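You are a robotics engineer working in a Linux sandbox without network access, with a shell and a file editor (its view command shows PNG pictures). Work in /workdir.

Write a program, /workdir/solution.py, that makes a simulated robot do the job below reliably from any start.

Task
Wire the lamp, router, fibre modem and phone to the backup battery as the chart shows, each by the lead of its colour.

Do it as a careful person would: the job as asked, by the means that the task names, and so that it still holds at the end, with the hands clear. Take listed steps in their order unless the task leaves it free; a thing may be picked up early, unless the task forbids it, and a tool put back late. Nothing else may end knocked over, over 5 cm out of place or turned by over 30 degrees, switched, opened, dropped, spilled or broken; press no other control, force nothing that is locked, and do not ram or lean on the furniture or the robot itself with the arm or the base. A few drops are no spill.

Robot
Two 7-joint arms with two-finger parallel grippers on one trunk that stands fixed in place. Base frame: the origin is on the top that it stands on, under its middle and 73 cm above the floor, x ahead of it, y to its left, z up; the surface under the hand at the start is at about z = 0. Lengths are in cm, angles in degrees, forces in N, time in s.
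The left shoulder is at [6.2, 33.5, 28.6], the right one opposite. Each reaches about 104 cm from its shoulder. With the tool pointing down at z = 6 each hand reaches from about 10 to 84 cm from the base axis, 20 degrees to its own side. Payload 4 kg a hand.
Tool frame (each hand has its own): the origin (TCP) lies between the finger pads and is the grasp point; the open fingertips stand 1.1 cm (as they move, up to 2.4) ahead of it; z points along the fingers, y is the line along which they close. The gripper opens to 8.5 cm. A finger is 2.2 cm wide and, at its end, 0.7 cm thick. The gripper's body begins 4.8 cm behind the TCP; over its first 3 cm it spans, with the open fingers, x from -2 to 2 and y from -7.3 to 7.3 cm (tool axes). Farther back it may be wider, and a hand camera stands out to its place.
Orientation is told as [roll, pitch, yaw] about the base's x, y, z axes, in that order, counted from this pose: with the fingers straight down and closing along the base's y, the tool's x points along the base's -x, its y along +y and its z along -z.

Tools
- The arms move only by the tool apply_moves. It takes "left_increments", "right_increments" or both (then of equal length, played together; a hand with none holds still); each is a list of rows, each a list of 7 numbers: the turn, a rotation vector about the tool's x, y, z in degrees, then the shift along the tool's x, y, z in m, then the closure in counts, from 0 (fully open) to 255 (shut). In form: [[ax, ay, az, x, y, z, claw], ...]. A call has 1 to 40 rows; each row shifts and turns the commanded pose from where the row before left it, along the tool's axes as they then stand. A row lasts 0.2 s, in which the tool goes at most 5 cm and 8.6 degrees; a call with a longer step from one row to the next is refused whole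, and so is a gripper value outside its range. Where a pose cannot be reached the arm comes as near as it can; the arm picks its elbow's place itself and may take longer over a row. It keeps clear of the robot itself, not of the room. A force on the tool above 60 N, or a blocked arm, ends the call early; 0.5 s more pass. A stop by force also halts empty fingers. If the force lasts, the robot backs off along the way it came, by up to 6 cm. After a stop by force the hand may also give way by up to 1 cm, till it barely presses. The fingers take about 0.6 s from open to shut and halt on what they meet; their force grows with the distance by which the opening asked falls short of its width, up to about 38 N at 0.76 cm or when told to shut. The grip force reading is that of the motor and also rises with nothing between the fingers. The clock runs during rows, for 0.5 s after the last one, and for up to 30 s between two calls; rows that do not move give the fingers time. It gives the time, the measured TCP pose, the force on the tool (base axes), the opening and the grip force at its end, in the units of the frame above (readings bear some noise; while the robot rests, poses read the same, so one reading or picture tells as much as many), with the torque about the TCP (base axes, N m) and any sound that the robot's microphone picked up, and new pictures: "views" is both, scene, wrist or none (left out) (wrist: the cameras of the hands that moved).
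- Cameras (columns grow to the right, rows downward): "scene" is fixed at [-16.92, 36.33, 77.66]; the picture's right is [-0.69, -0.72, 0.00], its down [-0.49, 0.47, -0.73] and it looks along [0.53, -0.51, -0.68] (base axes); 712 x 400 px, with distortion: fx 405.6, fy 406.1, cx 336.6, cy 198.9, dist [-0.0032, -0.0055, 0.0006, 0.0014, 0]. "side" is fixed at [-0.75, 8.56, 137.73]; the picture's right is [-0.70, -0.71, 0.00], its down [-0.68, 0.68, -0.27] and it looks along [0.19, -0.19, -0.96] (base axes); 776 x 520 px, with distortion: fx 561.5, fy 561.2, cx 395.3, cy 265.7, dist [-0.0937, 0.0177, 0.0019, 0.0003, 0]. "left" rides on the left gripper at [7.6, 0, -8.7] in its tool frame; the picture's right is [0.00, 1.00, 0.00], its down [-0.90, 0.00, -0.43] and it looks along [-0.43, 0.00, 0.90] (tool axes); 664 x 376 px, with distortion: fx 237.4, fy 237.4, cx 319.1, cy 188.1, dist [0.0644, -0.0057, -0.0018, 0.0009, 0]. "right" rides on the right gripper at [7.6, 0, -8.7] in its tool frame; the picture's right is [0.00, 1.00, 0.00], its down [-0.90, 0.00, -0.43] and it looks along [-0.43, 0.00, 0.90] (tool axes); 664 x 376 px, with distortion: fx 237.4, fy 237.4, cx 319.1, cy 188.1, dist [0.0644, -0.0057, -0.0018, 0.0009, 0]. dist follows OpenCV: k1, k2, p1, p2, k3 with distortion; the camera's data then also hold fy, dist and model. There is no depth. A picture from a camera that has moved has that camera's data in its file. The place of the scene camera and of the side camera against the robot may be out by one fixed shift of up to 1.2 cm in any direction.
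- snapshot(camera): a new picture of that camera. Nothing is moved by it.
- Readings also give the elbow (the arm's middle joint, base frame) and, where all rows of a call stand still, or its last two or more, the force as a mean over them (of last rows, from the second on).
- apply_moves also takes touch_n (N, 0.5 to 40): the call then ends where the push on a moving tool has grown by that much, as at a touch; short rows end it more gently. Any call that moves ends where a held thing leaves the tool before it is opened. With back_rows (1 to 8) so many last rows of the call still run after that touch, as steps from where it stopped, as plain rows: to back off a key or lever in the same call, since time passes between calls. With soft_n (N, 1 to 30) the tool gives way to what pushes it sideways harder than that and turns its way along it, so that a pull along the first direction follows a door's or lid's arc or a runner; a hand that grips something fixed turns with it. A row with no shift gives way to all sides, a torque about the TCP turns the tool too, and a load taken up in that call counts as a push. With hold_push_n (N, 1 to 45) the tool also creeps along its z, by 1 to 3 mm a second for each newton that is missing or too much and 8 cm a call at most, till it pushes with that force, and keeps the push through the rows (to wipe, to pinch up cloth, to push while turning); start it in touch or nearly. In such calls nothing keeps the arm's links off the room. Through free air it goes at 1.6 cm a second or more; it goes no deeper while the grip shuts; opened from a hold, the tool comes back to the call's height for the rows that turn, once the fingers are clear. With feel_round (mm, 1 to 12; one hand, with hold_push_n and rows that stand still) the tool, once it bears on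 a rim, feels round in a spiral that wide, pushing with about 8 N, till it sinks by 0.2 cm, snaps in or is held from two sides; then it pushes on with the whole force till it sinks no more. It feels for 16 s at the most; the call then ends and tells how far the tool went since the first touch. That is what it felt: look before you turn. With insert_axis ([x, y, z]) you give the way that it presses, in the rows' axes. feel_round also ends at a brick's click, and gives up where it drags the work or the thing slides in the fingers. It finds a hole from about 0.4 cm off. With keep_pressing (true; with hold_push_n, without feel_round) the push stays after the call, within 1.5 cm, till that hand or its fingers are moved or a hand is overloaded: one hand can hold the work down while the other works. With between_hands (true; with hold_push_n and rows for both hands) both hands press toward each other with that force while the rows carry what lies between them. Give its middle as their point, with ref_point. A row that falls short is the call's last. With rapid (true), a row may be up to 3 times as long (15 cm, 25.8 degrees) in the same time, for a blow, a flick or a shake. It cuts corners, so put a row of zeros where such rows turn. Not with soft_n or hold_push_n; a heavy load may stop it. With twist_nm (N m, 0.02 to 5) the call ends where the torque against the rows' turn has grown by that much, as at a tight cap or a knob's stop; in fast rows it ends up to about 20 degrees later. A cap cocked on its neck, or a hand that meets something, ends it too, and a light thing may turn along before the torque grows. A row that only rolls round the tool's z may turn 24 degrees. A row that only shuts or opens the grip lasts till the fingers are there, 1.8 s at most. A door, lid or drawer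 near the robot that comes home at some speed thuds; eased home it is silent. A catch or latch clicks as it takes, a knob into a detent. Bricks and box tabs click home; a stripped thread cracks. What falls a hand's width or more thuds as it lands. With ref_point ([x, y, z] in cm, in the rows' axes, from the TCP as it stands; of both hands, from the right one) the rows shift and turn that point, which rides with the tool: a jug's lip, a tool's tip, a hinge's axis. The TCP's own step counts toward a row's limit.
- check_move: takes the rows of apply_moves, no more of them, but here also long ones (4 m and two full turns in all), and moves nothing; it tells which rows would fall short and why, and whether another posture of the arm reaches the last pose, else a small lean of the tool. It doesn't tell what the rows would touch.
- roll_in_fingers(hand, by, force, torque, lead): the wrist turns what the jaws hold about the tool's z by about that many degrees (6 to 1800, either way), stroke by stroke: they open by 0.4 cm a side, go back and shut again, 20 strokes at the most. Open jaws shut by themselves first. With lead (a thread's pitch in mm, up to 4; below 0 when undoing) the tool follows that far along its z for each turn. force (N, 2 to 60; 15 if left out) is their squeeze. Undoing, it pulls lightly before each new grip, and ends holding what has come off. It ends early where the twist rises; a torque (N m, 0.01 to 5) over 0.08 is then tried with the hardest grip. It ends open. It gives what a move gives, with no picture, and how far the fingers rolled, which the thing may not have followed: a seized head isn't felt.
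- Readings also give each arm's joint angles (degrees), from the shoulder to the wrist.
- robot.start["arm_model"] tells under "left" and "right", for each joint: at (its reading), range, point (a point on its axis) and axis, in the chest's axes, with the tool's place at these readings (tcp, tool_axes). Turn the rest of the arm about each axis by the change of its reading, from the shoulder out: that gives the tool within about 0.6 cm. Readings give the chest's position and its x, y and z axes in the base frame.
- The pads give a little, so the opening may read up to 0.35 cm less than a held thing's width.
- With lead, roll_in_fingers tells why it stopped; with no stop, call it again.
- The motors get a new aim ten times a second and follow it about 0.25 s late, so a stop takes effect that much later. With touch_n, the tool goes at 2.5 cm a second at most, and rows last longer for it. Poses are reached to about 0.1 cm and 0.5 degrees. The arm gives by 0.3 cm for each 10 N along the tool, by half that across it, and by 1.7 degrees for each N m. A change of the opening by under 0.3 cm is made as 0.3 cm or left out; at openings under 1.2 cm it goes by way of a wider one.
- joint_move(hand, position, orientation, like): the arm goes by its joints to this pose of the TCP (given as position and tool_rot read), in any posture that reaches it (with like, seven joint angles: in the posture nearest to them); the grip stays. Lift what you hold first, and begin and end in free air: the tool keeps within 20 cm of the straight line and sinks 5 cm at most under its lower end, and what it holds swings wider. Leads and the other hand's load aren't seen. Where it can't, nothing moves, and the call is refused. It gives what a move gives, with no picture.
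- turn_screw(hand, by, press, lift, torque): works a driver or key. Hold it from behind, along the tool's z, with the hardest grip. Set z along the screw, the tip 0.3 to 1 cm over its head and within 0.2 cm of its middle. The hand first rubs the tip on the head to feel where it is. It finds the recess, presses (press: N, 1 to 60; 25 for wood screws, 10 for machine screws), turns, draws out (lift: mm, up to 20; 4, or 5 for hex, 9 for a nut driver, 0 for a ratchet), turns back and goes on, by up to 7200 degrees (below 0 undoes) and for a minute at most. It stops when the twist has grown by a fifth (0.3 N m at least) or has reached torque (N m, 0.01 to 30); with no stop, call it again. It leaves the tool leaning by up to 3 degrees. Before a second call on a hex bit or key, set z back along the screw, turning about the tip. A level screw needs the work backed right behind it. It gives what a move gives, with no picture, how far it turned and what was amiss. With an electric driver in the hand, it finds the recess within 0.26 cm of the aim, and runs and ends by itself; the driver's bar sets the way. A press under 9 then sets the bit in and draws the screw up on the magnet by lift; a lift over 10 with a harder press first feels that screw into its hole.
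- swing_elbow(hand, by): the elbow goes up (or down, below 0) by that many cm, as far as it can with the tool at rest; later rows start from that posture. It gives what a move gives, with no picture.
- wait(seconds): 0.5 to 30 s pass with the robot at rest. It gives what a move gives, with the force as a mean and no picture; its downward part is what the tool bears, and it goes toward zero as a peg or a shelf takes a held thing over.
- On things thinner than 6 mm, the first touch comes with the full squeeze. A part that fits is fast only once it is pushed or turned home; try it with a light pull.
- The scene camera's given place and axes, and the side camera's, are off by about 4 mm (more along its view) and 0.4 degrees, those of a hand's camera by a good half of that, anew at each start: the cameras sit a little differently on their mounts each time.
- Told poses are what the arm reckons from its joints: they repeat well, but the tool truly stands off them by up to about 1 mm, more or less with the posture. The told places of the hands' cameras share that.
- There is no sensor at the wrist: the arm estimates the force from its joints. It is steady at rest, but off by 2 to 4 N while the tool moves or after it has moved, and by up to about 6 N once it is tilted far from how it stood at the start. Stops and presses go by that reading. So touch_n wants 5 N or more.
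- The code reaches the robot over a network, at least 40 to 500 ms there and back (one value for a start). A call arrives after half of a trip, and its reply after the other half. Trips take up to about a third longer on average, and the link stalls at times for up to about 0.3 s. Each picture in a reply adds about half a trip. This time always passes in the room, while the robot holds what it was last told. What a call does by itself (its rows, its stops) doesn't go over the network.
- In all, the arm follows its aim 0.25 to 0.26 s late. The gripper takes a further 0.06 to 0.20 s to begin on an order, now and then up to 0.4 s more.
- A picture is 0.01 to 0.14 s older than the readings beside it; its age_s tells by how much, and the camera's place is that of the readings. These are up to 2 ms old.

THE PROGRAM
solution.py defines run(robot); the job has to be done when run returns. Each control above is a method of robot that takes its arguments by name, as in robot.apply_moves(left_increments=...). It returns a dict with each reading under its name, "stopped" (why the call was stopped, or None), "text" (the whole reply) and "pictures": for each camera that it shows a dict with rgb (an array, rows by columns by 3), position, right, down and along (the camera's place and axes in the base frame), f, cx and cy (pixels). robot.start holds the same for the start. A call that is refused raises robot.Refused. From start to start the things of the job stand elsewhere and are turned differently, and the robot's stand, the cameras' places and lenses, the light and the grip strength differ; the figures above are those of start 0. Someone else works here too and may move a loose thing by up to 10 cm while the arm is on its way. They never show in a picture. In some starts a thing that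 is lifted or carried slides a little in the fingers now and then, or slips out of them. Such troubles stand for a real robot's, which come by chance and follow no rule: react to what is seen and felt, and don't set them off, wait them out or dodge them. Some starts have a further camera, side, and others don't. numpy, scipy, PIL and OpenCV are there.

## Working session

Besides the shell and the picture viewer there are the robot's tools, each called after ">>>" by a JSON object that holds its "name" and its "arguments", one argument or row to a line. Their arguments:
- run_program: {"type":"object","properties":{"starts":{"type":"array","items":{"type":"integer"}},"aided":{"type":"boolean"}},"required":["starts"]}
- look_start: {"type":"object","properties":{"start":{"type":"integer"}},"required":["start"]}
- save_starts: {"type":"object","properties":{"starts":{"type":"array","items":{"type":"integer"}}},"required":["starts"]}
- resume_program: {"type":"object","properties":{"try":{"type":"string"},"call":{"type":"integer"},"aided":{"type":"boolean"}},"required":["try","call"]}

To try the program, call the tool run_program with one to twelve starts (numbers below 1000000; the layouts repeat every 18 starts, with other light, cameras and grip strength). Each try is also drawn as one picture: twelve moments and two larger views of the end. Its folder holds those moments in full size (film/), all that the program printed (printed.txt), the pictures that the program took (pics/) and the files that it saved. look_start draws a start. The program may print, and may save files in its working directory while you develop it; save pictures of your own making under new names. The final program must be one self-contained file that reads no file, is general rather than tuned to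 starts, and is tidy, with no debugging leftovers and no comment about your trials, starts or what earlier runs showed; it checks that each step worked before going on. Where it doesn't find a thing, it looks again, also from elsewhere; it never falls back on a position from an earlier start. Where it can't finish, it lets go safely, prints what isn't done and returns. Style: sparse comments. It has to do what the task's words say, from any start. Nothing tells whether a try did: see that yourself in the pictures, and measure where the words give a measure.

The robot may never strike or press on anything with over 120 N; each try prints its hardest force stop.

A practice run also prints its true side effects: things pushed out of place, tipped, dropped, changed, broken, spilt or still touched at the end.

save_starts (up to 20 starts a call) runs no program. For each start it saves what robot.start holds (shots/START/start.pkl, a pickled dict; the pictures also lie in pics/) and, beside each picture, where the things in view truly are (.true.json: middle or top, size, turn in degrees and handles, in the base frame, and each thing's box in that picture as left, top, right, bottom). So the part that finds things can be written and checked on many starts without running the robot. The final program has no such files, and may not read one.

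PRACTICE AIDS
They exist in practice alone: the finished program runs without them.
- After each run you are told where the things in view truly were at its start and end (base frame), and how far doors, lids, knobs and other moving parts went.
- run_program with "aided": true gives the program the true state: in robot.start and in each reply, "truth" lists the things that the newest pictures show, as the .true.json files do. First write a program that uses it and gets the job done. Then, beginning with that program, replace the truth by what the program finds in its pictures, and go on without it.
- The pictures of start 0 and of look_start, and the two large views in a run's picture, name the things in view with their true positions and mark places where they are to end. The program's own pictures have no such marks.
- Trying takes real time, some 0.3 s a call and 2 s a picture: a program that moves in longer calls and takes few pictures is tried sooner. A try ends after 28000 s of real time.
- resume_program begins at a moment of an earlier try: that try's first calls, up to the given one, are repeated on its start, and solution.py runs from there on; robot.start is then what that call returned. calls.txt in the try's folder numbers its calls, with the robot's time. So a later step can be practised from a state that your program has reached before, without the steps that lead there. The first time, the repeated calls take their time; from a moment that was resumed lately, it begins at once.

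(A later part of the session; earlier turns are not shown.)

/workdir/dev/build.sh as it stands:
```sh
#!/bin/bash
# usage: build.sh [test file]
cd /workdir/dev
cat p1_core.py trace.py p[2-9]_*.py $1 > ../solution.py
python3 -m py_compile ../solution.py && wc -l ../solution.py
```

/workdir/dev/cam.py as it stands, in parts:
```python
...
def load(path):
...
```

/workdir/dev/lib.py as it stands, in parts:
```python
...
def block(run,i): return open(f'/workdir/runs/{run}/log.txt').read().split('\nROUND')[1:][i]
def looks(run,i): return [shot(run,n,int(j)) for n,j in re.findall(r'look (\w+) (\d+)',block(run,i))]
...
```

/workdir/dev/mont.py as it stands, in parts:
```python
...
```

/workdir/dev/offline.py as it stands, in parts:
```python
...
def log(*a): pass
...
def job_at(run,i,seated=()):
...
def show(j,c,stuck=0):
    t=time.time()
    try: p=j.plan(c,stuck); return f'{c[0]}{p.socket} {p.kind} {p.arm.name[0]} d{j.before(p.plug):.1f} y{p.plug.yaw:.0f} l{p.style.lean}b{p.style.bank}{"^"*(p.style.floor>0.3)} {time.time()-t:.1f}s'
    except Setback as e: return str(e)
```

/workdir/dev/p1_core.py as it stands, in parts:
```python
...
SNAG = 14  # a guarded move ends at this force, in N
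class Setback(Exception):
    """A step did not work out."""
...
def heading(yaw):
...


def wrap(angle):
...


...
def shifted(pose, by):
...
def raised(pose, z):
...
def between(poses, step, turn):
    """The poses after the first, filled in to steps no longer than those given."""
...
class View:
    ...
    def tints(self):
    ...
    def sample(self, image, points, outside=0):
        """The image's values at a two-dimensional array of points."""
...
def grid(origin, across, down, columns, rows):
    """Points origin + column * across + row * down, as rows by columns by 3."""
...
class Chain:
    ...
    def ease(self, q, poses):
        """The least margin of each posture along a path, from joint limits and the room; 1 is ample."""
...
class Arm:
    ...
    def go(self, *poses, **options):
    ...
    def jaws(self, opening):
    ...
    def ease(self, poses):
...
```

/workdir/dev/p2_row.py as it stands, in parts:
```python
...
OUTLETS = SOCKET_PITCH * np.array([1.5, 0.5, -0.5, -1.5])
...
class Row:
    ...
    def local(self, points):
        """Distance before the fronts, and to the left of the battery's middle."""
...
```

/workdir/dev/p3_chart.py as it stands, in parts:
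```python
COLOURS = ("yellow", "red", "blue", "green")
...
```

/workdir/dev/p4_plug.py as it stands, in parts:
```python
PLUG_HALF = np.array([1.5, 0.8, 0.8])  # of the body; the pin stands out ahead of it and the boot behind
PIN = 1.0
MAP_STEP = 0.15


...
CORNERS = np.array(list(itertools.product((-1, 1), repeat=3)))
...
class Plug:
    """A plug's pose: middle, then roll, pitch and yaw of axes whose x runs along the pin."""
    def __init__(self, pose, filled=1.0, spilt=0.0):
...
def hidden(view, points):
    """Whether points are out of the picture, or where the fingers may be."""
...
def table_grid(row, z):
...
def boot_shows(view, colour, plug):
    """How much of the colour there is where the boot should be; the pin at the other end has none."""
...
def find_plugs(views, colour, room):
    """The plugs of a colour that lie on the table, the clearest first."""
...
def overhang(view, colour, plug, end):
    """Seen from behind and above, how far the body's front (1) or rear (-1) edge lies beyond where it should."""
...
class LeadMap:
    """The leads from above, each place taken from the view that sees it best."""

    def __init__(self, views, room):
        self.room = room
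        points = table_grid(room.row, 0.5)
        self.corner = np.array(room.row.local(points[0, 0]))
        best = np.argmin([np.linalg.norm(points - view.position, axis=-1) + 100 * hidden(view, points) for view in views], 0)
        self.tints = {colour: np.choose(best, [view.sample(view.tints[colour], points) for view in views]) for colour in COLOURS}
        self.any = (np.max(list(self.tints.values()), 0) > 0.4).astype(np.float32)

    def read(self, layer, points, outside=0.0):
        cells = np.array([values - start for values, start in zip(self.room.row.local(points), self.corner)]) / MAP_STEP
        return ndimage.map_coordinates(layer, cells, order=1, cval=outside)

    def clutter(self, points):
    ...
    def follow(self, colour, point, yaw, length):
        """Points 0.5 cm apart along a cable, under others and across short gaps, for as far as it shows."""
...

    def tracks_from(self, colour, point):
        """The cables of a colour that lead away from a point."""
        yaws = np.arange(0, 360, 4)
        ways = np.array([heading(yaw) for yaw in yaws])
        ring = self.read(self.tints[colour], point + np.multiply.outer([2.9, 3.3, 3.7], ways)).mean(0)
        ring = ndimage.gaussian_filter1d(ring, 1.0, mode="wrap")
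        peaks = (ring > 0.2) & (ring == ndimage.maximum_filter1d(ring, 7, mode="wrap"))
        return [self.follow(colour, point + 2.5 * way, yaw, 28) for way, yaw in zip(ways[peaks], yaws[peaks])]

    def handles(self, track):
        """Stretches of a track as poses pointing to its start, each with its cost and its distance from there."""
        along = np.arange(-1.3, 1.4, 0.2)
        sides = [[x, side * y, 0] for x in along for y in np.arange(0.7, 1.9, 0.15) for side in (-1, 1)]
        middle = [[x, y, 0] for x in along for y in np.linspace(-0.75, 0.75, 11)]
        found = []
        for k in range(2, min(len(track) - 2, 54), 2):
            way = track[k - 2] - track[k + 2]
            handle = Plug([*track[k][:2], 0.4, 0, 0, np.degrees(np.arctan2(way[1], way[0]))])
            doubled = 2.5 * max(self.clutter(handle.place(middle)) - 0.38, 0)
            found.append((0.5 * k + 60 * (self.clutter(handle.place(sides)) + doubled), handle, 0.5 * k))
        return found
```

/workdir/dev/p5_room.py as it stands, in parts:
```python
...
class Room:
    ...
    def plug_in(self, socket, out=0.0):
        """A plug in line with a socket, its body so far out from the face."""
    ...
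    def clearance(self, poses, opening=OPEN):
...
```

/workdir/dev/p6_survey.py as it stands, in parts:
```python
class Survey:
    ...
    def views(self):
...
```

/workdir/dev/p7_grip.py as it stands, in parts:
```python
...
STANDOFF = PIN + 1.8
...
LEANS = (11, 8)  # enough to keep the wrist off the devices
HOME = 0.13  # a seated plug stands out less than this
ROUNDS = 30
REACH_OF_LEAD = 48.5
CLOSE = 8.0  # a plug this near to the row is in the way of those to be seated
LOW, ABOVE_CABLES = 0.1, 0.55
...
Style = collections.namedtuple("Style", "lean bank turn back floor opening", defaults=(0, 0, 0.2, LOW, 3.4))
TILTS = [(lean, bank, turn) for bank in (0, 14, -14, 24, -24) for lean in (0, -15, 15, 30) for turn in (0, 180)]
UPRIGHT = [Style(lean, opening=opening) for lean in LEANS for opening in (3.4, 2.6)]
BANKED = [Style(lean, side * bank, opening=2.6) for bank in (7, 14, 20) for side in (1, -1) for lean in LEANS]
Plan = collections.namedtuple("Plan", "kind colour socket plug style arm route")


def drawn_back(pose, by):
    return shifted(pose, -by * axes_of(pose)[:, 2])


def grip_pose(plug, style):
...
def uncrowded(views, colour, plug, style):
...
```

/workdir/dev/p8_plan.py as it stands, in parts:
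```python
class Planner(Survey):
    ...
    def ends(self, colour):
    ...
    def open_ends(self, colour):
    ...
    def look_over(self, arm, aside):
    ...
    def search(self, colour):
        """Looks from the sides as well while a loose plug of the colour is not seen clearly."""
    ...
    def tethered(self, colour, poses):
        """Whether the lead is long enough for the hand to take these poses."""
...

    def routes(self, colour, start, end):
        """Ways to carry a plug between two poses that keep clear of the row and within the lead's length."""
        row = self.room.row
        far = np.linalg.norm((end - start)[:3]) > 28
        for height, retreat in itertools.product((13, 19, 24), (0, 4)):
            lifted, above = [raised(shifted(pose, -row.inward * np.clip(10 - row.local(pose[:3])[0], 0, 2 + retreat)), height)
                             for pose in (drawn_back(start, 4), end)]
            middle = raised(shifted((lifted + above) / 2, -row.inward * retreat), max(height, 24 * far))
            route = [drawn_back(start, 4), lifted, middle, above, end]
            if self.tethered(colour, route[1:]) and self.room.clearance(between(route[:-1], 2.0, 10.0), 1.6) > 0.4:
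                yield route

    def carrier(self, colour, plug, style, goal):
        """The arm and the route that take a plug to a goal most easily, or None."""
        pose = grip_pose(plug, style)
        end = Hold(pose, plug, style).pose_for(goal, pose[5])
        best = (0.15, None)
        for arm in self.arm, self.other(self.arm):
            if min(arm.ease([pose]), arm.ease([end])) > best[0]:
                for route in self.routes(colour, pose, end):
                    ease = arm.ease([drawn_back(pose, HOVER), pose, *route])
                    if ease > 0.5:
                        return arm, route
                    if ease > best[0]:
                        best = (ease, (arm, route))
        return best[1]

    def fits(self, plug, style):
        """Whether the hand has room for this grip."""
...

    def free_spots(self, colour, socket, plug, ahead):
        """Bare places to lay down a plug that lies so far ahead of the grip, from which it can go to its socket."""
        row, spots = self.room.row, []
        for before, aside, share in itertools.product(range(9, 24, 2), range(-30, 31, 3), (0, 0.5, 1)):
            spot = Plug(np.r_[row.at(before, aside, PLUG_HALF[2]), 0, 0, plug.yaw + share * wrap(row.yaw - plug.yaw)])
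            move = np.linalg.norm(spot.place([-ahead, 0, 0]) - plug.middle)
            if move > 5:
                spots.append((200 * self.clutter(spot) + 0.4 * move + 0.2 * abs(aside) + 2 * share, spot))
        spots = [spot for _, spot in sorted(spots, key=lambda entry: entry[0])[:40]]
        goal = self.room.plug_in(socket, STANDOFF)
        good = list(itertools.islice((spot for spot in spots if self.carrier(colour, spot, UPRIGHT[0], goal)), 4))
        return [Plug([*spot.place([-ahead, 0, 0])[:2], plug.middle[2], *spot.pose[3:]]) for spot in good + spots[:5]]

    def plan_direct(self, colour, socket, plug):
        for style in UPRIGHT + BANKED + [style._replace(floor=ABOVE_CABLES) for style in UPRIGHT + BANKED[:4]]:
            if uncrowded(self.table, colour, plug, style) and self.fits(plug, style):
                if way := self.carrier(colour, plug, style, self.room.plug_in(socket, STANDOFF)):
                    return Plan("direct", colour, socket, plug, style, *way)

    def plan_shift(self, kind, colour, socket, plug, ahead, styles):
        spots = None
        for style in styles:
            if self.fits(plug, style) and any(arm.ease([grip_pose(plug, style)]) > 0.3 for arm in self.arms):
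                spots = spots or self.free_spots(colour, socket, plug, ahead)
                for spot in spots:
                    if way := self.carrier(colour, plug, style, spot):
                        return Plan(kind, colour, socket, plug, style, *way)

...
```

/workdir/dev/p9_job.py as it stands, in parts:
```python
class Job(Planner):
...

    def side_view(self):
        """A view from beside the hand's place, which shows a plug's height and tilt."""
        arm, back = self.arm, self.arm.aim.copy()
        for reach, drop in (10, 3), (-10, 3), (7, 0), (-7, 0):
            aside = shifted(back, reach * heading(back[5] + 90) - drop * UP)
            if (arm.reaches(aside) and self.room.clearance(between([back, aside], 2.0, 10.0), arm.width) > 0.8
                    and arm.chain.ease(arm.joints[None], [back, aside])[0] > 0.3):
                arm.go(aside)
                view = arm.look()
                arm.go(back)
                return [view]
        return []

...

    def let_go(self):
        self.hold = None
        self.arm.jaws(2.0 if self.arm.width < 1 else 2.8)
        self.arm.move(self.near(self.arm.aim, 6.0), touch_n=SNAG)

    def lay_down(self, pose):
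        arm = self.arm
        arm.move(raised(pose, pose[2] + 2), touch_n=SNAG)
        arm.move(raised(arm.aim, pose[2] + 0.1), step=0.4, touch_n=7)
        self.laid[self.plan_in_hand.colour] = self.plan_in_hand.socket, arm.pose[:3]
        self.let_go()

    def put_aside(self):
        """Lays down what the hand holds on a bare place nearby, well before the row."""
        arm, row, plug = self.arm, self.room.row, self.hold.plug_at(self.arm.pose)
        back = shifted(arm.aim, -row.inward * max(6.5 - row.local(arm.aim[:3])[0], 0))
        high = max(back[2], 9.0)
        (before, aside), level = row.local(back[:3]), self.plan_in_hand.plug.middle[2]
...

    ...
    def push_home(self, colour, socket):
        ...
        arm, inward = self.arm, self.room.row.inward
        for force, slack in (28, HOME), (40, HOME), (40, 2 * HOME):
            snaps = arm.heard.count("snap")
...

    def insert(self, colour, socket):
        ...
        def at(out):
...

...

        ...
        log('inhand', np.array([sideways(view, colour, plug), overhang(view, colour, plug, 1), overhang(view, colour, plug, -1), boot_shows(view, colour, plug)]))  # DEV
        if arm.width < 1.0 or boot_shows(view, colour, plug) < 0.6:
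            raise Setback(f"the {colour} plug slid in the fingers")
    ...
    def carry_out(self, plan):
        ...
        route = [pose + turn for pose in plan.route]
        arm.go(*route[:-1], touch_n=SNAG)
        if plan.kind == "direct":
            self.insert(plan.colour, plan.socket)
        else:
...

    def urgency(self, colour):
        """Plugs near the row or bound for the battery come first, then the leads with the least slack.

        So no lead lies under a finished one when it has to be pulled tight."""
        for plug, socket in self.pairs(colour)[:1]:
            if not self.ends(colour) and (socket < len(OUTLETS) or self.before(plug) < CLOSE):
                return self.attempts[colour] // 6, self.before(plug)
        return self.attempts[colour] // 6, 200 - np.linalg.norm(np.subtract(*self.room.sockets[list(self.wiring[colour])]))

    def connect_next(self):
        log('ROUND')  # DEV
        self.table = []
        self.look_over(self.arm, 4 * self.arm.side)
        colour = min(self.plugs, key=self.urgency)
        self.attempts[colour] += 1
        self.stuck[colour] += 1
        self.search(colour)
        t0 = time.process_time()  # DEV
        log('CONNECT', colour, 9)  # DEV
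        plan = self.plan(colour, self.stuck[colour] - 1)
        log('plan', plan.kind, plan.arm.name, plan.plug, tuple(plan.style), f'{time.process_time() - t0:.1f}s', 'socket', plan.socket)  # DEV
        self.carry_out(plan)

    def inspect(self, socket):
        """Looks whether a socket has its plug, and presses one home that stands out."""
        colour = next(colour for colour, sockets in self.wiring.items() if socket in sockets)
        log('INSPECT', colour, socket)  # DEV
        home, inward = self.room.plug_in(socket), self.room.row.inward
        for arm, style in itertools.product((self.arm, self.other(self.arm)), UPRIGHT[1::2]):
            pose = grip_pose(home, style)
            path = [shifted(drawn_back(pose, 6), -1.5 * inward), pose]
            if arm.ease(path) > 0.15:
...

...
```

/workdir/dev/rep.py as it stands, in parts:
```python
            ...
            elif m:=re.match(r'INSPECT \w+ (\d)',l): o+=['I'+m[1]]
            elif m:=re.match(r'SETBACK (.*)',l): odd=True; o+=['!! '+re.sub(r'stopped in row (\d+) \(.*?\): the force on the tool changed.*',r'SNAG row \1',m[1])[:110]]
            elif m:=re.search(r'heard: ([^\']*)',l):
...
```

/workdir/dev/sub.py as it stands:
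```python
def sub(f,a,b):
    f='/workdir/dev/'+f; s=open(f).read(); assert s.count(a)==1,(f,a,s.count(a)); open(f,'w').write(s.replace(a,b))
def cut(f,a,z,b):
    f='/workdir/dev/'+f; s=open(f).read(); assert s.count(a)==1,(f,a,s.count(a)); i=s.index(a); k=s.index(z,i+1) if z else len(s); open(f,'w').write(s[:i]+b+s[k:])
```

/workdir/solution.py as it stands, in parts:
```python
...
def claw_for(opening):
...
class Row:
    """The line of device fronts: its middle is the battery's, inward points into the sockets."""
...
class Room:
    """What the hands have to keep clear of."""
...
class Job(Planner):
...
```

View /workdir/view/m.png

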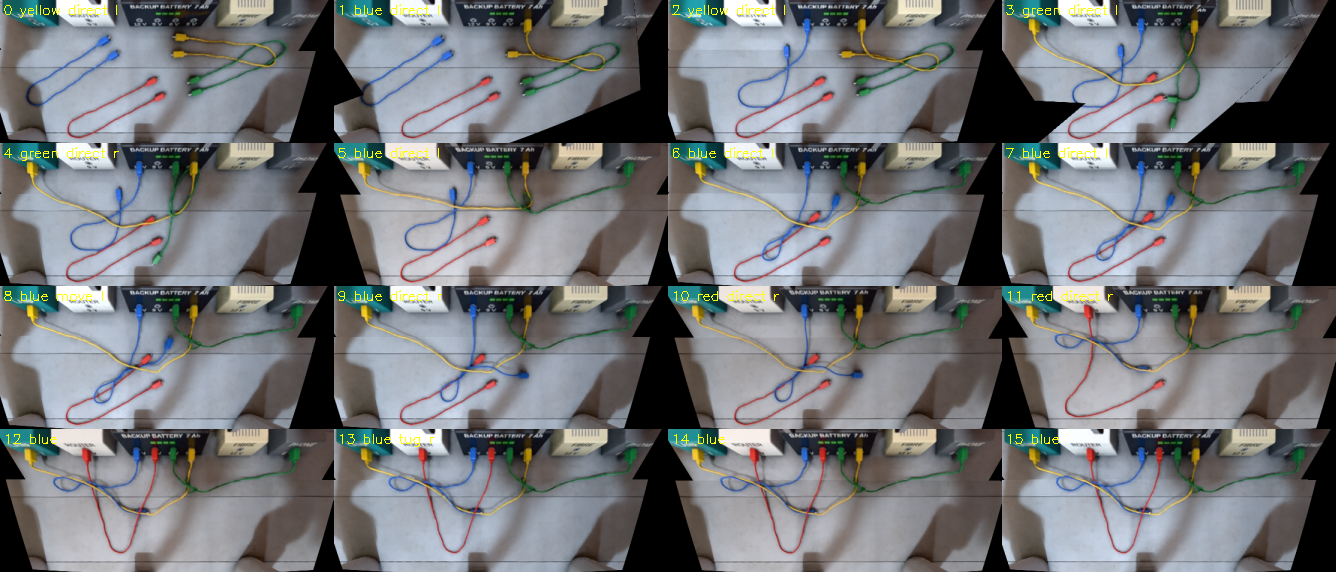

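```bash
cd /workdir; python3 - <<'E'
exec(open('/workdir/dev/sub.py').read())
# lead map
cut('p4_plug.py','    def __init__(self, views, room):\n        self.room = room','    def read(self, layer','''    def __init__(self, views, room):
        self.views, self.room = views, room
        points = table_grid(room.row, CABLE_HEIGHT)
        self.corner = np.array(room.row.local(points[0, 0]))
        best = self.best_view(points)
        self.tints = {colour: np.choose(best, [view.sample(view.tints[colour], points) for view in views]) for colour in COLOURS}
        self.any = (np.max(list(self.tints.values()), 0) > 0.4).astype(np.float32)

    def best_view(self, points):
        return np.argmin([np.linalg.norm(points - view.position, axis=-1) + 100 * hidden(view, points) for view in self.views], 0)

''')
sub('p4_plug.py','MAP_STEP = 0.15\n','LEAD = 54.0  # from the middle of one plug to that of the other\nCABLE_HEIGHT = 0.4\nMAP_STEP = 0.15\n')
cut('p4_plug.py','    def tracks_from(self, colour, point):',None,'''    def tracks_from(self, colour, point):
        """The cables of a colour that lead away from a point."""
        yaws = np.arange(0, 360, 4)
        ways = np.array([heading(yaw) for yaw in yaws])
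        ring = self.read(self.tints[colour], point + np.multiply.outer([2.9, 3.3, 3.7], ways)).mean(0)
        ring = ndimage.gaussian_filter1d(ring, 1.0, mode="wrap")
        peaks = (ring > 0.2) & (ring == ndimage.maximum_filter1d(ring, 7, mode="wrap"))
        return [self.follow(colour, point + 2.5 * way, yaw, 28) for way, yaw in zip(ways[peaks], yaws[peaks])]

    def track_from_socket(self, colour, socket):
        boot = self.room.plug_in(socket).place([-2.5, 0, 0])
        eye = self.views[self.best_view(boot)].position
        seen = eye + (boot - eye) * (eye[2] - CABLE_HEIGHT) / (eye[2] - boot[2])
        return self.follow(colour, seen, self.room.row.yaw + 180, LEAD - 2.5)

    def handles(self, track, start=2.5):
        """Stretches of a track that begins so far from a plug: their clutter, pose and distance from that plug."""
        along = np.arange(-1.3, 1.4, 0.2)
        sides = [[x, side * y, 0] for x in along for y in np.arange(0.7, 1.9, 0.15) for side in (-1, 1)]
        middle = [[x, y, 0] for x in along for y in np.linspace(-0.75, 0.75, 11)]
        found = []
        for k in range(2, min(len(track) - 2, int(2 * (36 - start))), 2):
            way = track[k - 2] - track[k + 2]
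            handle = Plug([*track[k][:2], CABLE_HEIGHT, 0, 0, np.degrees(np.arctan2(way[1], way[0]))])
            doubled = 2.5 * max(self.clutter(handle.place(middle)) - 0.38, 0)
            found.append((self.clutter(handle.place(sides)) + doubled, handle, start + 0.5 * k))
        return found


''')
# planner
cut('p8_plan.py','    def routes(self, colour, start, end):','    def carrier(','''    def routes(self, colour, start, end):
        """Ways to carry a plug between two poses that keep clear of the row and within the lead's length.

        Low ways come first: there a cable slides out from under others, where it would lift them from above."""
        row = self.room.row
        for height, retreat in itertools.product((8.5, 13, 19), (0, 4)):
            lifted, above = [raised(shifted(pose, -row.inward * np.clip(10 - row.local(pose[:3])[0], 0, 2 + retreat)), height)
                             for pose in (drawn_back(start, 4), end)]
            route = [drawn_back(start, 4), lifted, shifted((lifted + above) / 2, -row.inward * retreat), above, end]
            if self.tethered(colour, route[1:]) and self.room.clearance(between(route[:-1], 2.0, 10.0), 1.6) > 0.4:
                yield route

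''')
cut('p8_plan.py','    def free_spots(','    def plan_direct(','''    def free_spots(self, colour, socket, plug):
        """Bare places to lay down a plug, first those from which it can go straight to its socket."""
        row, spots = self.room.row, []
        for before, aside, share in itertools.product(range(9, 24, 2), range(-30, 31, 3), (0, 0.5, 1)):
            spot = Plug(np.r_[row.at(before, aside, PLUG_HALF[2]), 0, 0, plug.yaw + share * wrap(row.yaw - plug.yaw)])
            move = np.linalg.norm(spot.middle - plug.middle)
            if move > 5:
                spots.append((200 * self.clutter(spot) + 0.4 * move + 0.2 * abs(aside) + 2 * share, spot))
        spots = cheapest(spots, 40)
        goal = self.room.plug_in(socket, STANDOFF)
        good = list(itertools.islice((spot for spot in spots if self.carrier(colour, spot, UPRIGHT[0], goal)), 4))
        return [Plug(raised(spot.pose, plug.middle[2])) for spot in good + spots[:5]]

    def tug_spots(self, colour, handle, distance, plug):
        """Places for a stretch of cable, so far from its plug, that trail the plug onto bare table."""
        row, spots = self.room.row, []
        for before, aside in itertools.product(range(12, 31, 2), range(-36, 37, 3)):
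            place = row.at(before, aside, CABLE_HEIGHT)
            way, move = plug - place, np.linalg.norm(place - handle.middle)
            if move > 5 and all(np.linalg.norm(place - self.room.plug_in(end).middle) < LEAD - distance - 4 for end in self.ends(colour)):
                spot = Plug([*place, 0, 0, np.degrees(np.arctan2(way[1], way[0]))])
                trailed = Plug(shifted(spot.pose, min(distance, np.linalg.norm(way)) * spot.axes[:, 0]))
                spots.append((200 * self.clutter(trailed) + 50 * self.clutter(spot) + 0.3 * move
                              + 0.04 * abs(wrap(spot.yaw - handle.yaw)) + 2 * max(CLOSE + 2 - self.before(trailed), 0)
                              + 2 * max(distance + 6 - np.linalg.norm(way), 0), spot))
        return cheapest(spots, 8)

    def aside_spots(self, colour, handle):
        """Places beside a stretch of cable that do not pull it tight."""
        def length(spot):
            return sum(np.linalg.norm(spot.middle - self.room.plug_in(end).middle) for end in self.ends(colour))

        spots = [Plug(shifted(handle.pose, shift * handle.axes[:, 1])) for shift in (6, -6, 4, -4)]
        return [spot for spot in spots if length(spot) < max(LEAD - 7, length(handle)) and self.before(spot) > 5]

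''')
cut('p8_plan.py','    def plan_shift(',None,'''    def plan_shift(self, kind, colour, socket, plug, styles, find_spots):
        spots = None
        for style in styles:
            if self.fits(plug, style) and any(arm.ease([grip_pose(plug, style)]) > 0.3 for arm in self.arms):
                spots = find_spots() if spots is None else spots
                for spot in spots:
                    if way := self.carrier(colour, plug, style, spot):
                        return Plan(kind, colour, socket, plug, style, *way)

    def plan_move(self, colour, socket, plug):
        for floor in LOW, ABOVE_CABLES:
            if uncrowded(self.table, colour, plug, Style(0, floor=floor, opening=2.6)):
                styles = (Style(*tilt, floor=floor, opening=2.6) for tilt in TILTS)
                if plan := self.plan_shift("move", colour, socket, plug, styles, lambda: self.free_spots(colour, socket, plug)):
                    return plan

    def plan_free(self, colour, socket, place, own):
        """Pulls a plug clear by one of its own cable's handles, or moves aside a cable that lies on it."""
        options = [(60 * clutter + 0.7 * distance, (colour, handle, distance)) for clutter, handle, distance in own]
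        for other in COLOURS:
            if other != colour and self.map.clutter(Plug([*place, 0, 0, 0]).place(CORNERS * 0.4), other) > 0:
                options += [(60 * clutter + distance + 4, (other, handle, distance))
                            for track in self.map.tracks_from(other, place) for clutter, handle, distance in self.map.handles(track[:20])]
        options = [(cost + 6 * sum(np.linalg.norm(option[1].middle - used) < 2.5 for used in self.tugs), option) for cost, option in options]
        for held, handle, distance in cheapest(options, 12):
            if held == colour:
                plan = self.plan_shift("tug", held, socket, handle, PINCHES, lambda: self.tug_spots(held, handle, distance, place))
            else:
                plan = self.plan_shift("tug", held, None, handle, PINCHES, lambda: self.aside_spots(held, handle))
            if plan:
                self.tugs.append(handle.middle)
                return plan

    def plan_tug(self, colour, socket, plug):
        track = self.map.follow(colour, plug.place([-2, 0, 0]), plug.yaw + 180, 28)
        tracks = [track] if plug.clear and len(track) > 6 else self.map.tracks_from(colour, plug.middle)
        return self.plan_free(colour, socket, plug.middle, [handle for track in tracks for handle in self.map.handles(track)])

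    def plan(self, colour, stuck):
        """Straight to the socket if possible; else the plug is first moved, or freed from the cables.

        A plug close before the row goes first, as the seated plugs would later be in its way.
        One that is not seen at all is looked for at the end of the cable from its seated twin."""
        pairs = self.pairs(colour)
        groups = [pairs[:1], pairs[1:]] if pairs and self.before(pairs[0][0]) < CLOSE and stuck < 4 else [pairs]
        ways = [self.plan_direct, self.plan_move, self.plan_tug]
        first = (0, 0, 1, 2)[stuck % 4]
        for group, way in itertools.product(groups, ways[first:] + ways[:first]):
            for plug, socket in group:
                if plan := way(colour, socket, plug):
                    return plan
        for end in self.ends(colour):
            if track := self.map.track_from_socket(colour, end)[::-1]:
                place = pairs[0][0].middle if pairs else track[0]
                return self.plan_free(colour, self.open_ends(colour)[0], place, self.map.handles(track, LEAD - 2.5 - 0.5 * len(track)))


''')
sub('p7_grip.py','Plan = collections','PINCHES = [Style(*tilt, back=0, floor=0, opening=2.0) for tilt in TILTS if abs(tilt[1]) < 20]\nPlan = collections')
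sub('p7_grip.py','def drawn_back(','''def cheapest(entries, count):
    return [item for _, item in sorted(entries, key=lambda entry: entry[0])[:count]]


def drawn_back(''')
E
grep -n "def clutter" -A3 dev/p4_plug.py
```

```text
189:    def clutter(self, points):
190-        return self.read(self.any, points, 1.0).mean()
191-
192-    def follow(self, colour, point, yaw, length):
```

```bash
cd /workdir; python3 - <<'E'
exec(open('/workdir/dev/sub.py').read())
sub('p4_plug.py','''    def follow(self, colour, point, yaw, length):''','''    def shows(self, colour, point):
        span = np.arange(-1.5, 1.6, 0.25)
        return self.read(self.tints[colour], grid(point, [1, 0, 0], [0, 1, 0], span, span)).max() > 0.4

    def follow(self, colour, point, yaw, length):''')
sub('p8_plan.py','self.map.clutter(Plug([*place, 0, 0, 0]).place(CORNERS * 0.4), other) > 0','self.map.shows(other, place)')
cut('p9_job.py','    def let_go(self):','    def put_aside(','''    def let_go(self):
        """Opens the fingers and leaves outward, as things may overhang the row."""
        arm = self.arm
        self.hold = None
        arm.jaws(2.0 if arm.width < 1 else 2.8)
        clear = drawn_back(arm.aim, 2.5)
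        arm.move(clear, self.outward(raised(clear, clear[2] + 3), 6.5), touch_n=SNAG)

    def lay_down(self, pose):
        arm, plan = self.arm, self.plan_in_hand
        arm.move(raised(pose, pose[2] + 2), touch_n=SNAG)
        arm.move(raised(arm.aim, pose[2] + 0.1), step=0.4, touch_n=7)
        if plan.socket is not None:
            self.laid[plan.colour] = plan.socket, arm.pose[:3]
        self.let_go()

''')
sub('p9_job.py','''    def side_view(self):''','''    def outward(self, pose, least):
        """A pose moved away from the row until it is at least so far before it."""
        return shifted(pose, -self.room.row.inward * max(least - self.room.row.local(pose[:3])[0], 0))

    def side_view(self):''')
sub('p9_job.py','''        back = shifted(arm.aim, -row.inward * max(6.5 - row.local(arm.aim[:3])[0], 0))
        high = max(back[2], 9.0)''','''        back = self.outward(arm.aim, 6.5)
        high = max(back[2], 8.5)''')
sub('p9_job.py','''        arm.go(*route[:-1], touch_n=SNAG)
''','''        arm.go(route[0], step=0.25, touch_n=SNAG)
        arm.go(*route[1:-1], touch_n=SNAG)
''')
cut('p9_job.py','    def urgency(self, colour):','    def inspect(','''    def urgency(self, colour):
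        """First the plugs near the row or bound for the battery, then the leads that stay on their side of it.

        Those that cross over come last, the one with less slack first."""
        for plug, socket in self.pairs(colour)[:1]:
            if not self.ends(colour) and (socket < len(OUTLETS) or self.before(plug) < CLOSE):
                return self.attempts[colour] // 6, 0, self.before(plug)
        outlet, device = self.room.row.local(self.room.sockets[list(self.wiring[colour])])[1]
        return self.attempts[colour] // 6, 1 + (outlet * device < 0), -abs(outlet - device)

    def connect_next(self):
        log('ROUND')  # DEV
        self.table = []
        self.look_over(self.arm, 4 * self.arm.side)
        for colour in sorted(self.plugs, key=self.urgency):
            self.attempts[colour] += 1
            self.stuck[colour] += 1
            self.search(colour)
            t0 = time.process_time()  # DEV
            log('CONNECT', colour, 9)  # DEV
            if plan := self.plan(colour, self.stuck[colour] - 1):
                log('plan', plan.kind + '_other' * (plan.socket is None), plan.arm.name, plan.plug, tuple(plan.style), f'{time.process_time() - t0:.1f}s', 'socket', plan.socket if plan.socket is not None else 9)  # DEV
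                return self.carry_out(plan)
        raise Setback("no loose plug can be taken hold of")

''')
sub('p9_job.py','path = [shifted(drawn_back(pose, 6), -1.5 * inward), pose]','path = [self.outward(drawn_back(pose, 6), 6.5), pose]')
sub('p9_job.py','        home, inward = self.room.plug_in(socket), self.room.row.inward\n        for arm, style','        home = self.room.plug_in(socket)\n        for arm, style')
sub('offline.py',"    try: p=j.plan(c,stuck); return","    try:\n        p=j.plan(c,stuck)\n        if p is None: return 'none'\n        return")
sub('offline.py',"{c[0]}{p.socket} {p.kind}","{p.colour[0]}{p.socket} {p.kind} at{p.plug.middle[:2].round()} to{p.route[-1][:3].round()}")
E
cat > /tmp/t1.py <<'E'
exec(open('/workdir/dev/offline.py').read())
ims=[]
for run,i,seated,c in [('010_start0',11,{0,2,3,4,5,6,7},'red'),('010_start13',12,{0,1,2,3,4,5,7},'blue')]:
    j=job_at(run,i,seated); j.table=looks(run,i)[:6]; j.plugs={c:find_plugs(j.table,c,j.room)[:1]}; j.map=LeadMap(j.table,j.room)
    print(j.plugs)
    P=table_grid(j.room.row,0.4)[:220,150:750]
    im=np.clip(sum(j.map.tints[n][:220,150:750,None]*np.array(col) for n,col in zip(COLOURS,[(0,255,255),(60,60,255),(255,120,60),(0,255,0)])),0,255).astype(np.uint8)
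    im=cv2.resize(im,None,fx=2,fy=2)
    px=lambda p: tuple(((np.array(j.room.row.local(p))-j.map.corner)[::-1]/MAP_STEP-[150,0]).astype(int)*2)
    for p in j.map.track_from_socket(c,j.ends(c)[0]): cv2.circle(im,px(p),1,(255,255,255),-1)
    for k in range(4):
        t=time.time(); p=j.plan(c,0)
        if p is None: print('none'); break
        print(p.colour,p.kind,p.arm.name,p.plug,p.style,p.route[-1],round(time.time()-t,1))
        cv2.arrowedLine(im,px(p.plug.middle),px(p.route[-1][:3]),(255,0,255),1); cv2.putText(im,str(k),px(p.plug.middle),0,0.6,(255,255,255))
    ims.append(im[:,::-1] if 0 else im)
cv2.imwrite('/workdir/view/m.png',np.vstack(ims))
E
python3 /tmp/t1.py
```

```text
{'red': [Plug([29.14, -9.87, 0.8, 0.0, 0.0, 98.11] f0.94 s0.04)]}
yellow tug left Plug([29.06, -13.87, 0.4, 0.0, 0.0, 91.1] f1.00 s0.00) Style(lean=0, bank=0, turn=0, back=0, floor=0, opening=2.0) [ 35.06 -13.75   2.43   0.     0.    91.1 ] 0.1
yellow tug left Plug([28.62, -4.9, 0.4, 0.0, 0.0, -84.0] f1.00 s0.00) Style(lean=0, bank=0, turn=0, back=0, floor=0, opening=2.0) [ 34.58  -4.27   2.43   0.     0.   -84.  ] 0.1
yellow tug left Plug([29.06, -13.87, 0.4, 0.0, 0.0, 91.1] f1.00 s0.00) Style(lean=0, bank=0, turn=0, back=0, floor=0, opening=2.0) [ 35.06 -13.75   2.43   0.     0.    91.1 ] 0.1
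yellow tug left Plug([28.62, -4.9, 0.4, 0.0, 0.0, -84.0] f1.00 s0.00) Style(lean=0, bank=0, turn=0, back=0, floor=0, opening=2.0) [ 34.58  -4.27   2.43   0.     0.   -84.  ] 0.1
{'blue': [Plug([24.13, -0.14, 0.8, 0.0, 0.0, -80.93] f0.56 s0.04)]}
blue tug left Plug([25.96, 5.62, 0.4, 0.0, 0.0, -143.93] f1.00 s0.00) Style(lean=-15, bank=0, turn=0, back=0, floor=0, opening=2.0) [ 27.31  24.9    2.63   0.    15.   -97.23] 0.5
yellow tug left Plug([23.75, -4.08, 0.4, 0.0, 0.0, 107.73] f1.00 s0.00) Style(lean=-15, bank=0, turn=180, back=0, floor=0, opening=2.0) [ 29.65  -2.82   2.63   0.    15.   -72.27] 0.1
red tug left Plug([20.45, 1.43, 0.4, 0.0, 0.0, -18.2] f1.00 s0.00) Style(lean=0, bank=0, turn=0, back=0, floor=0, opening=2.0) [ 22.33   7.13   2.43   0.     0.   -18.2 ] 0.1
red tug left Plug([27.91, -1.44, 0.4, 0.0, 0.0, 155.0] f1.00 s0.00) Style(lean=0, bank=0, turn=0, back=0, floor=0, opening=2.0) [ 25.37  -6.87   2.43   0.     0.   155.  ] 0.1
```

View /workdir/view/m.png

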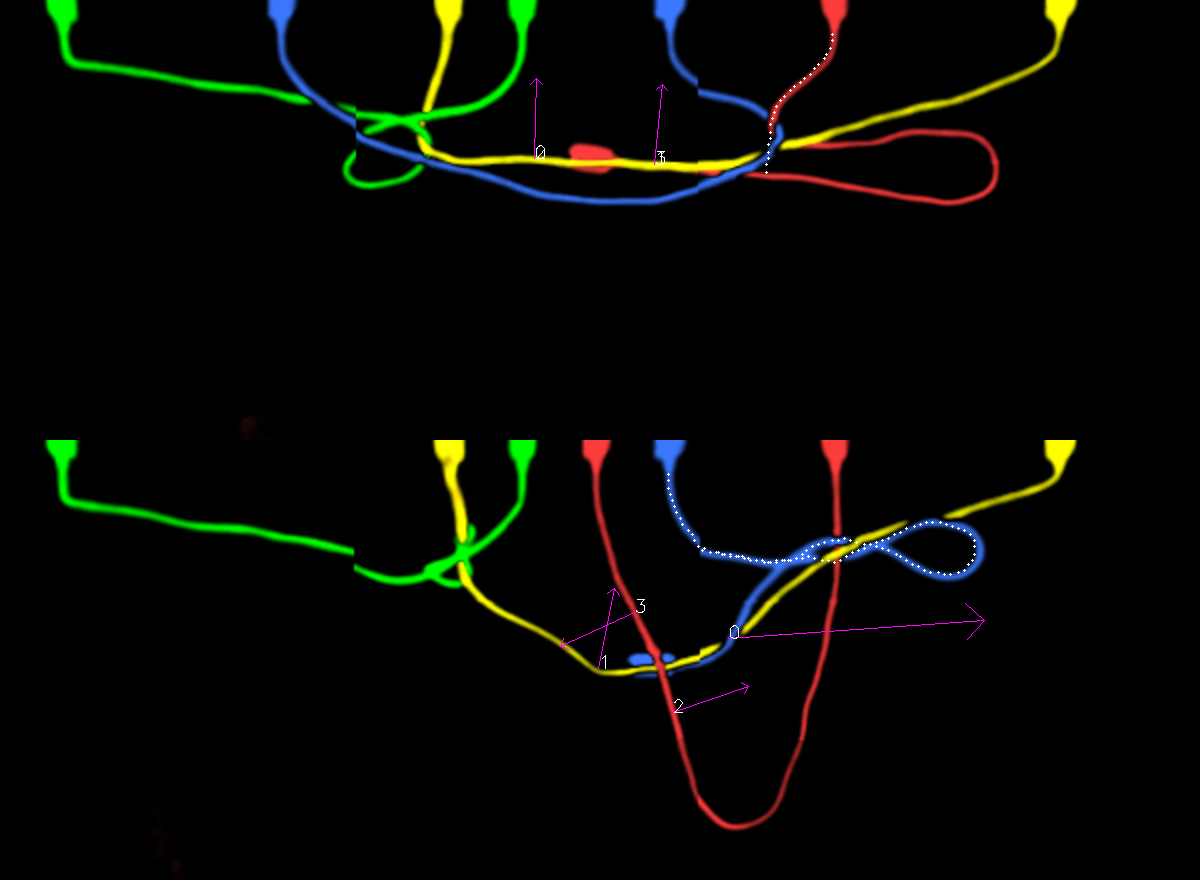

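```bash
cd /workdir; python3 - <<'E'
exec(open('/workdir/dev/sub.py').read())
sub('p4_plug.py','def handles(self, track, start=2.5):','def handles(self, colour, track, start=2.5):')
sub('p4_plug.py','''            found.append((self.clutter(handle.place(sides)) + doubled, handle, start + 0.5 * k))''','''            foreign = 3 * sum(self.read(self.tints[other], handle.place(middle)).mean() for other in COLOURS if other != colour)
            found.append((self.clutter(handle.place(sides)) + doubled + foreign, handle, start + 0.5 * k))''')
sub('p8_plan.py','self.map.handles(track[:20])','self.map.handles(other, track[:20])')
sub('p8_plan.py','self.map.handles(track)])','self.map.handles(colour, track)])')
sub('p8_plan.py','self.map.handles(track, LEAD','self.map.handles(colour, track, LEAD')
E
python3 /tmp/t1.py | cut -c1-150
cat > dev/resume.py <<'E'
"""resume.py run round seated -> builds solution.py that carries on from that round; prints the call number"""
import sys,re,pickle,subprocess
run,rnd,seated=sys.argv[1],int(sys.argv[2]),sys.argv[3]
L=open(f'/workdir/runs/{run}/log.txt').read()
n=int(run.split('start')[1])
st=pickle.load(open(f'/workdir/shots/{n%18}/start.pkl','rb'))
sockets=re.findall(r'sockets (\[.*\]) yaw (\S+)',L)[-1]; mounts=re.findall(r'mounts (\[.*\])',L)[-1]
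head='\nROUND'.join(L.split('\nROUND')[:rnd+1])
calls=len(re.findall(r'^   t\d+ |^   look ',head,re.M)); last=re.findall(r'^   t(\d+) (\w) ',head,re.M)[-1]
open('/workdir/dev/t_resume.py','w').write(f'''

def _survey(self):
    sockets = np.array({sockets[0]})
    self.room = Room(Row(sockets[:4].mean(0), {sockets[1]}), sockets, self.arms)
    self.left.mount, self.right.mount = np.array({mounts})
    self.room.seated = set(map(int, "{seated}".strip("-")))
    self.arm = self.{'left' if last[1]=='l' else 'right'}
    for arm in self.arms:
        arm.claw = claw_for(arm.width)
    log('mounts {mounts}'); log('sockets {sockets[0]} yaw {sockets[1]}')
    return {{'yellow':(3,4),'red':(1,5),'blue':(0,6),'green':(2,7)}}
Job.survey = _survey
_run = run
def run(robot):
    for k, v in { {k:st[k] for k in ('arm_model','chest axes','chest position')} }.items():
        robot.start.setdefault(k, v)
    _run(robot)
''')
subprocess.run(['bash','/workdir/dev/build.sh','t_resume.py'])
print('call',calls,'t',last)
print(''.join(l[:90]+'\n' for l in open(f'/workdir/runs/{run}/calls.txt').read().split('\n')[calls-2:calls+1]))
E
python3 dev/resume.py 010_start13 12 0123457; head -c 400 runs/010_start13/calls.txt
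```

```text
{'red': [Plug([29.14, -9.87, 0.8, 0.0, 0.0, 98.11] f0.94 s0.04)]}
yellow tug left Plug([29.06, -13.87, 0.4, 0.0, 0.0, 91.1] f1.00 s0.00) Style(lean=0, bank=0, turn=0, back=0, floor=0, opening=2.0) [ 35.06 -13.75   2.
yellow tug left Plug([28.72, -5.89, 0.4, 0.0, 0.0, -84.0] f1.00 s0.00) Style(lean=0, bank=0, turn=0, back=0, floor=0, opening=2.0) [ 34.69  -5.27   2.
yellow tug left Plug([29.06, -13.87, 0.4, 0.0, 0.0, 91.1] f1.00 s0.00) Style(lean=0, bank=0, turn=0, back=0, floor=0, opening=2.0) [ 35.06 -13.75   2.
yellow tug left Plug([28.72, -5.89, 0.4, 0.0, 0.0, -84.0] f1.00 s0.00) Style(lean=0, bank=0, turn=0, back=0, floor=0, opening=2.0) [ 34.69  -5.27   2.
{'blue': [Plug([24.13, -0.14, 0.8, 0.0, 0.0, -80.93] f0.56 s0.04)]}
yellow tug left Plug([23.75, -4.08, 0.4, 0.0, 0.0, 107.73] f1.00 s0.00) Style(lean=-15, bank=0, turn=180, back=0, floor=0, opening=2.0) [ 29.65  -2.82
red tug left Plug([20.45, 1.43, 0.4, 0.0, 0.0, -18.2] f1.00 s0.00) Style(lean=0, bank=0, turn=0, back=0, floor=0, opening=2.0) [ 22.33   7.13   2.43  
red tug left Plug([27.91, -1.44, 0.4, 0.0, 0.0, 155.0] f1.00 s0.00) Style(lean=0, bank=0, turn=0, back=0, floor=0, opening=2.0) [ 25.37  -6.87   2.43 
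yellow tug left Plug([25.35, -6.61, 0.4, 0.0, 0.0, 124.8] f1.00 s0.00) Style(lean=0, bank=0, turn=0, back=0, floor=0, opening=2.0) [ 30.28  -3.18   2.
1560 ../solution.py
call 353 t ('711', 'r')
352 710.6 s apply_moves
353 710.6 s snapshot
354 711.5 s apply_moves

1 2.9 s joint_move
2 4.7 s apply_moves
3 4.7 s snapshot
4 6.5 s apply_moves
5 6.5 s snapshot
6 9.7 s apply_moves
7 9.7 s snapshot
8 12.2 s apply_moves
9 12.2 s snapshot
10 14.1 s apply_moves
11 14.1 s snapshot
12 16.3 s apply_moves
13 19.2 s joint_move
14 21.8 s apply_moves
15 21.9 s snapshot
16 24.0 s apply_moves
17 27.5 s joint_move
18 29.2 s apply_moves
19 29.3 s snapshot
20 31.7 s apply_moves
```

>>> {"name": "resume_program", "arguments": {
  "try": "010_start13",
  "call": 352
}}

```text
start 13: the program ran to its end; ended at 941 s after 128 calls; force stops 8, the hardest at 134 N; side effects: none; picture: runs/011_start13/film.png
truly, at the start (base frame, cm): yellow lead middle [33.8, -28.1, 0.4]; yellow plug middle [32.8, -11.5, 0.8], turned 165.0 degrees; yellow plug middle [37.9, -12.0, 0.8], turned 89.0 degrees; red lead middle [14.8, 10.1, 0.3]; red plug middle [20.0, -5.8, 0.8], turned 119.0 degrees; red plug middle [24.6, -3.4, 0.8], turned 116.0 degrees; blue lead middle [25.8, 23.4, 0.3]; blue plug middle [32.5, 8.1, 0.8], turned 145.0 degrees; blue plug middle [36.8, 10.9, 0.8], turned 140.0 degrees; green lead middle [30.0, -31.6, 0.4]; green plug middle [21.5, -16.8, 0.8], turned 137.0 degrees; green plug middle [25.1, -16.3, 0.8], turned -118.0 degrees
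truly, at the end (base frame, cm): yellow lead middle [30.1, 4.2, 1.9]; yellow plug middle [40.0, 29.5, 3.5], turned 12.0 degrees; yellow plug middle [39.9, -15.0, 3.4], turned 2.0 degrees; red lead middle [27.9, -3.1, 2.1]; red plug middle [39.9, -5.0, 3.5], turned 168.0 degrees; red plug middle [39.9, 13.9, 3.4], turned 168.0 degrees; blue lead middle [28.6, -11.2, 2.0]; blue plug middle [39.9, -28.5, 3.4], turned -90.0 degrees; blue plug middle [40.0, 0.0, 3.5], turned -120.0 degrees; green lead middle [33.3, -23.3, 2.9]; green plug middle [40.0, -10.0, 3.5], turned 81.0 degrees; green plug middle [40.0, -43.5, 3.5], turned 73.0 degrees
All four leads are plugged in.
```

```bash
cd /workdir; python3 dev/rep.py 011 | cut -c1-200; grep -c "passed its limit" runs/011_start13/log.txt; python3 - <<'E'
exec(open('/workdir/dev/lib.py').read())
ls=sorted(glob.glob('/workdir/runs/011_start13/pics/*.png')); print(len(ls),ls[:3])
E
```

```text
== start 13 L 13 [] t 941 All four leads are plugged in.
0 b9 tug_other L (24,-4,108) l-15T
1 b6 direct R (23,-2,-90) l8^ g1.57,-1.23,.60 !! the blue plug is not held with its pin ahead
2 b6 direct R (17,-4,-97) l8 z0.99 p-1 g.05,.01,.95 ih.03,.01,-.09 T-.88 FELT-.68,-.06,-.06 P28:-.12* S-.01 I7 S.11 I6 S.05 I3 S.17 P28:-.13 S.09 I2 S-.01 I1 S.07 I0 S-.01 I5 S.07 I4 S.15 P28:-.04 S.0
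0
31 ['/workdir/runs/011_start13/pics/401_right.png', '/workdir/runs/011_start13/pics/403_right.png', '/workdir/runs/011_start13/pics/407_right.png']
```

```bash
cd /workdir; python3 - <<'E'
exec(open('/workdir/dev/lib.py').read())
for run,i in [('010_start0',8),('010_start3',8),('010_start9',11)]:
    b=block(run,i); k=b.index('inhand'); 
    for l in b[k:].split('\n')[:11]:
        if 'look' not in l: print(re.sub(r' q\[.*?\]','',l)[:200].replace('stopped in row','st').replace('the force on the tool changed',''))
    print()
E
```

```text
inhand [-0.05 -0.03 -0.13  1.  ]
   t671 r play [37.80 -48.47 5.43|0 -11 0] err [-0.02 -0.02 -0.03|0.0 0.0 0.1] F [-0.2 1.2 -1.2] w1.6 {'touch_n': 14} ['stops so far: 2, the hardest at 79 N']
   t673 r play [39.40 -48.47 5.44|0 -11 0] err [-0.78 -0.05 0.10|0.0 -0.1 0.1] F [-0.9 2.3 -0.3] w1.6 {'touch_n': 6} ['stops so far: 2, the hardest at 79 N', "st 7 (right hand): the force 
touch [-0.67 -0.04  0.12]
   t676 r play [41.55 -48.47 5.44|0 -11 0] err [-2.21 -0.04 0.05|0.3 0.4 -0.2] F [-1.3 1.5 -0.4] w1.6 {'touch_n': 28} ['stops so far: 2, the hardest at 79 N', "st 10 (right hand): the forc
pushed 28 [0.03] False
seated [-0.17] f1.00
   t677 r play [39.22 -48.47 5.44|0 -11 0] err [0.12 -0.04 0.05|-0.1 0.0 -0.1] F [-0.3 2.3 -1.2] w2.77  ['stops so far: 2, the hardest at 79 N']
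   t680 r play [38.08 -48.48 11.33|0 -11 0] err [0.12 0.06 0.02|-0.1 0.0 -0.1] F [0.6 2.0 -2.7] w2.77 {'touch_n': 14} ['stops so far: 2, the hardest at 79 N']

inhand [ 0.01  0.09 -0.13  1.  ]
   t609 r play [42.86 14.07 5.38|0 -11 -0] err [0.03 0.03 0.02|0.1 0.0 0.0] F [0.2 0.2 0.9] w1.61 {'touch_n': 14} ['stops so far: 3, the hardest at 77 N']
   t611 r play [44.46 14.06 5.37|0 -11 -0] err [-1.13 0.01 0.15|0.0 -0.1 0.0] F [0.3 0.5 3.5] w1.61 {'touch_n': 6} ['stops so far: 3, the hardest at 77 N', "st 4 (right hand): the force on
touch [-1.02 -0.    0.14]
   t621 r play [43.33 14.06 5.37|0 -11 -0] err [0.87 -0.02 0.30|0.5 2.2 0.3] F [-0.2 -1.6 1.4] w1.61 {'hold_push_n': 10, 'feel_round': 5, 'insert_axis': [-0.9806074383131149, 0.0028114194661847856, 0.
felt [-0.23  0.    0.19]
   t621 r play [44.13 14.08 5.57|0 -11 -0] err [-0.02 -0.01 -0.02|0.2 0.0 0.0] F [0.0 1.7 0.0] w1.61  ['stops so far: 3, the hardest at 77 N']
   t624 r play [47.06 14.08 5.57|0 -11 -0] err [-2.82 0.02 -0.00|-0.5 0.8 0.3] F [-0.5 -1.0 0.5] w1.61 {'touch_n': 28} ['stops so far: 3, the hardest at 77 N', "st 9 (right hand): the forc
pushed 28 [-0.14] False
seated [0.07] f0.99

inhand [-0.08 -0.01 -0.67  1.  ]
   t740 r play [42.92 14.04 5.22|-0 -11 -0] err [0.02 -0.03 0.00|-0.1 -0.1 -0.1] F [-1.9 1.0 0.6] w1.6 {'touch_n': 14} 
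   t742 r play [44.52 14.05 5.22|-0 -11 -0] err [-0.84 0.06 0.08|-0.1 -0.2 -0.0] F [-2.6 -0.8 0.9] w1.6 {'touch_n': 6} ["st 7 (right hand):  by as much as was 
touch [-0.73  0.07  0.09]
   t744 r play [46.62 14.05 5.22|-0 -11 -0] err [-2.83 0.01 0.19|-0.2 0.6 0.4] F [-2.0 0.3 2.9] w1.6 {'touch_n': 28} ["st 9 (right hand):  by as much as was as
pushed 28 [-0.65] False
seated [-0.13] f1.00
   t745 r play [43.79 14.05 5.22|-0 -11 -0] err [-0.03 0.03 -0.02|0.2 0.2 0.3] F [0.0 -0.1 0.5] w2.75  
   t748 r play [42.64 14.06 11.10|-0 -11 -0] err [-0.05 0.00 -0.00|0.2 0.1 0.4] F [-0.5 0.5 0.4] w2.75 {'touch_n': 14} 
```

```bash
cd /workdir; python3 - <<'E'
exec(open('/workdir/dev/sub.py').read())
sub('p7_grip.py','HOME = 0.13  # a seated plug stands out less than this','HOME = 0.22  # a seated plug stands out less than this')
sub('p9_job.py','for force, slack in (28, HOME), (40, HOME), (40, 2 * HOME):','for force, slack in (28, HOME / 2), (40, HOME / 2), (40, HOME):')
sub('p9_job.py','''        if arm.width < 1.0 or boot_shows(view, colour, plug) < 0.6:''','''        if arm.width < 1.0 or boot_shows(view, colour, plug) < 0.6 or abs(overhang(view, colour, plug, -1)) > 0.45:''')
sub('p7_grip.py','ROUNDS = 30','ROUNDS = 40')
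E
bash dev/build.sh
```

```text
1542 ../solution.py
```

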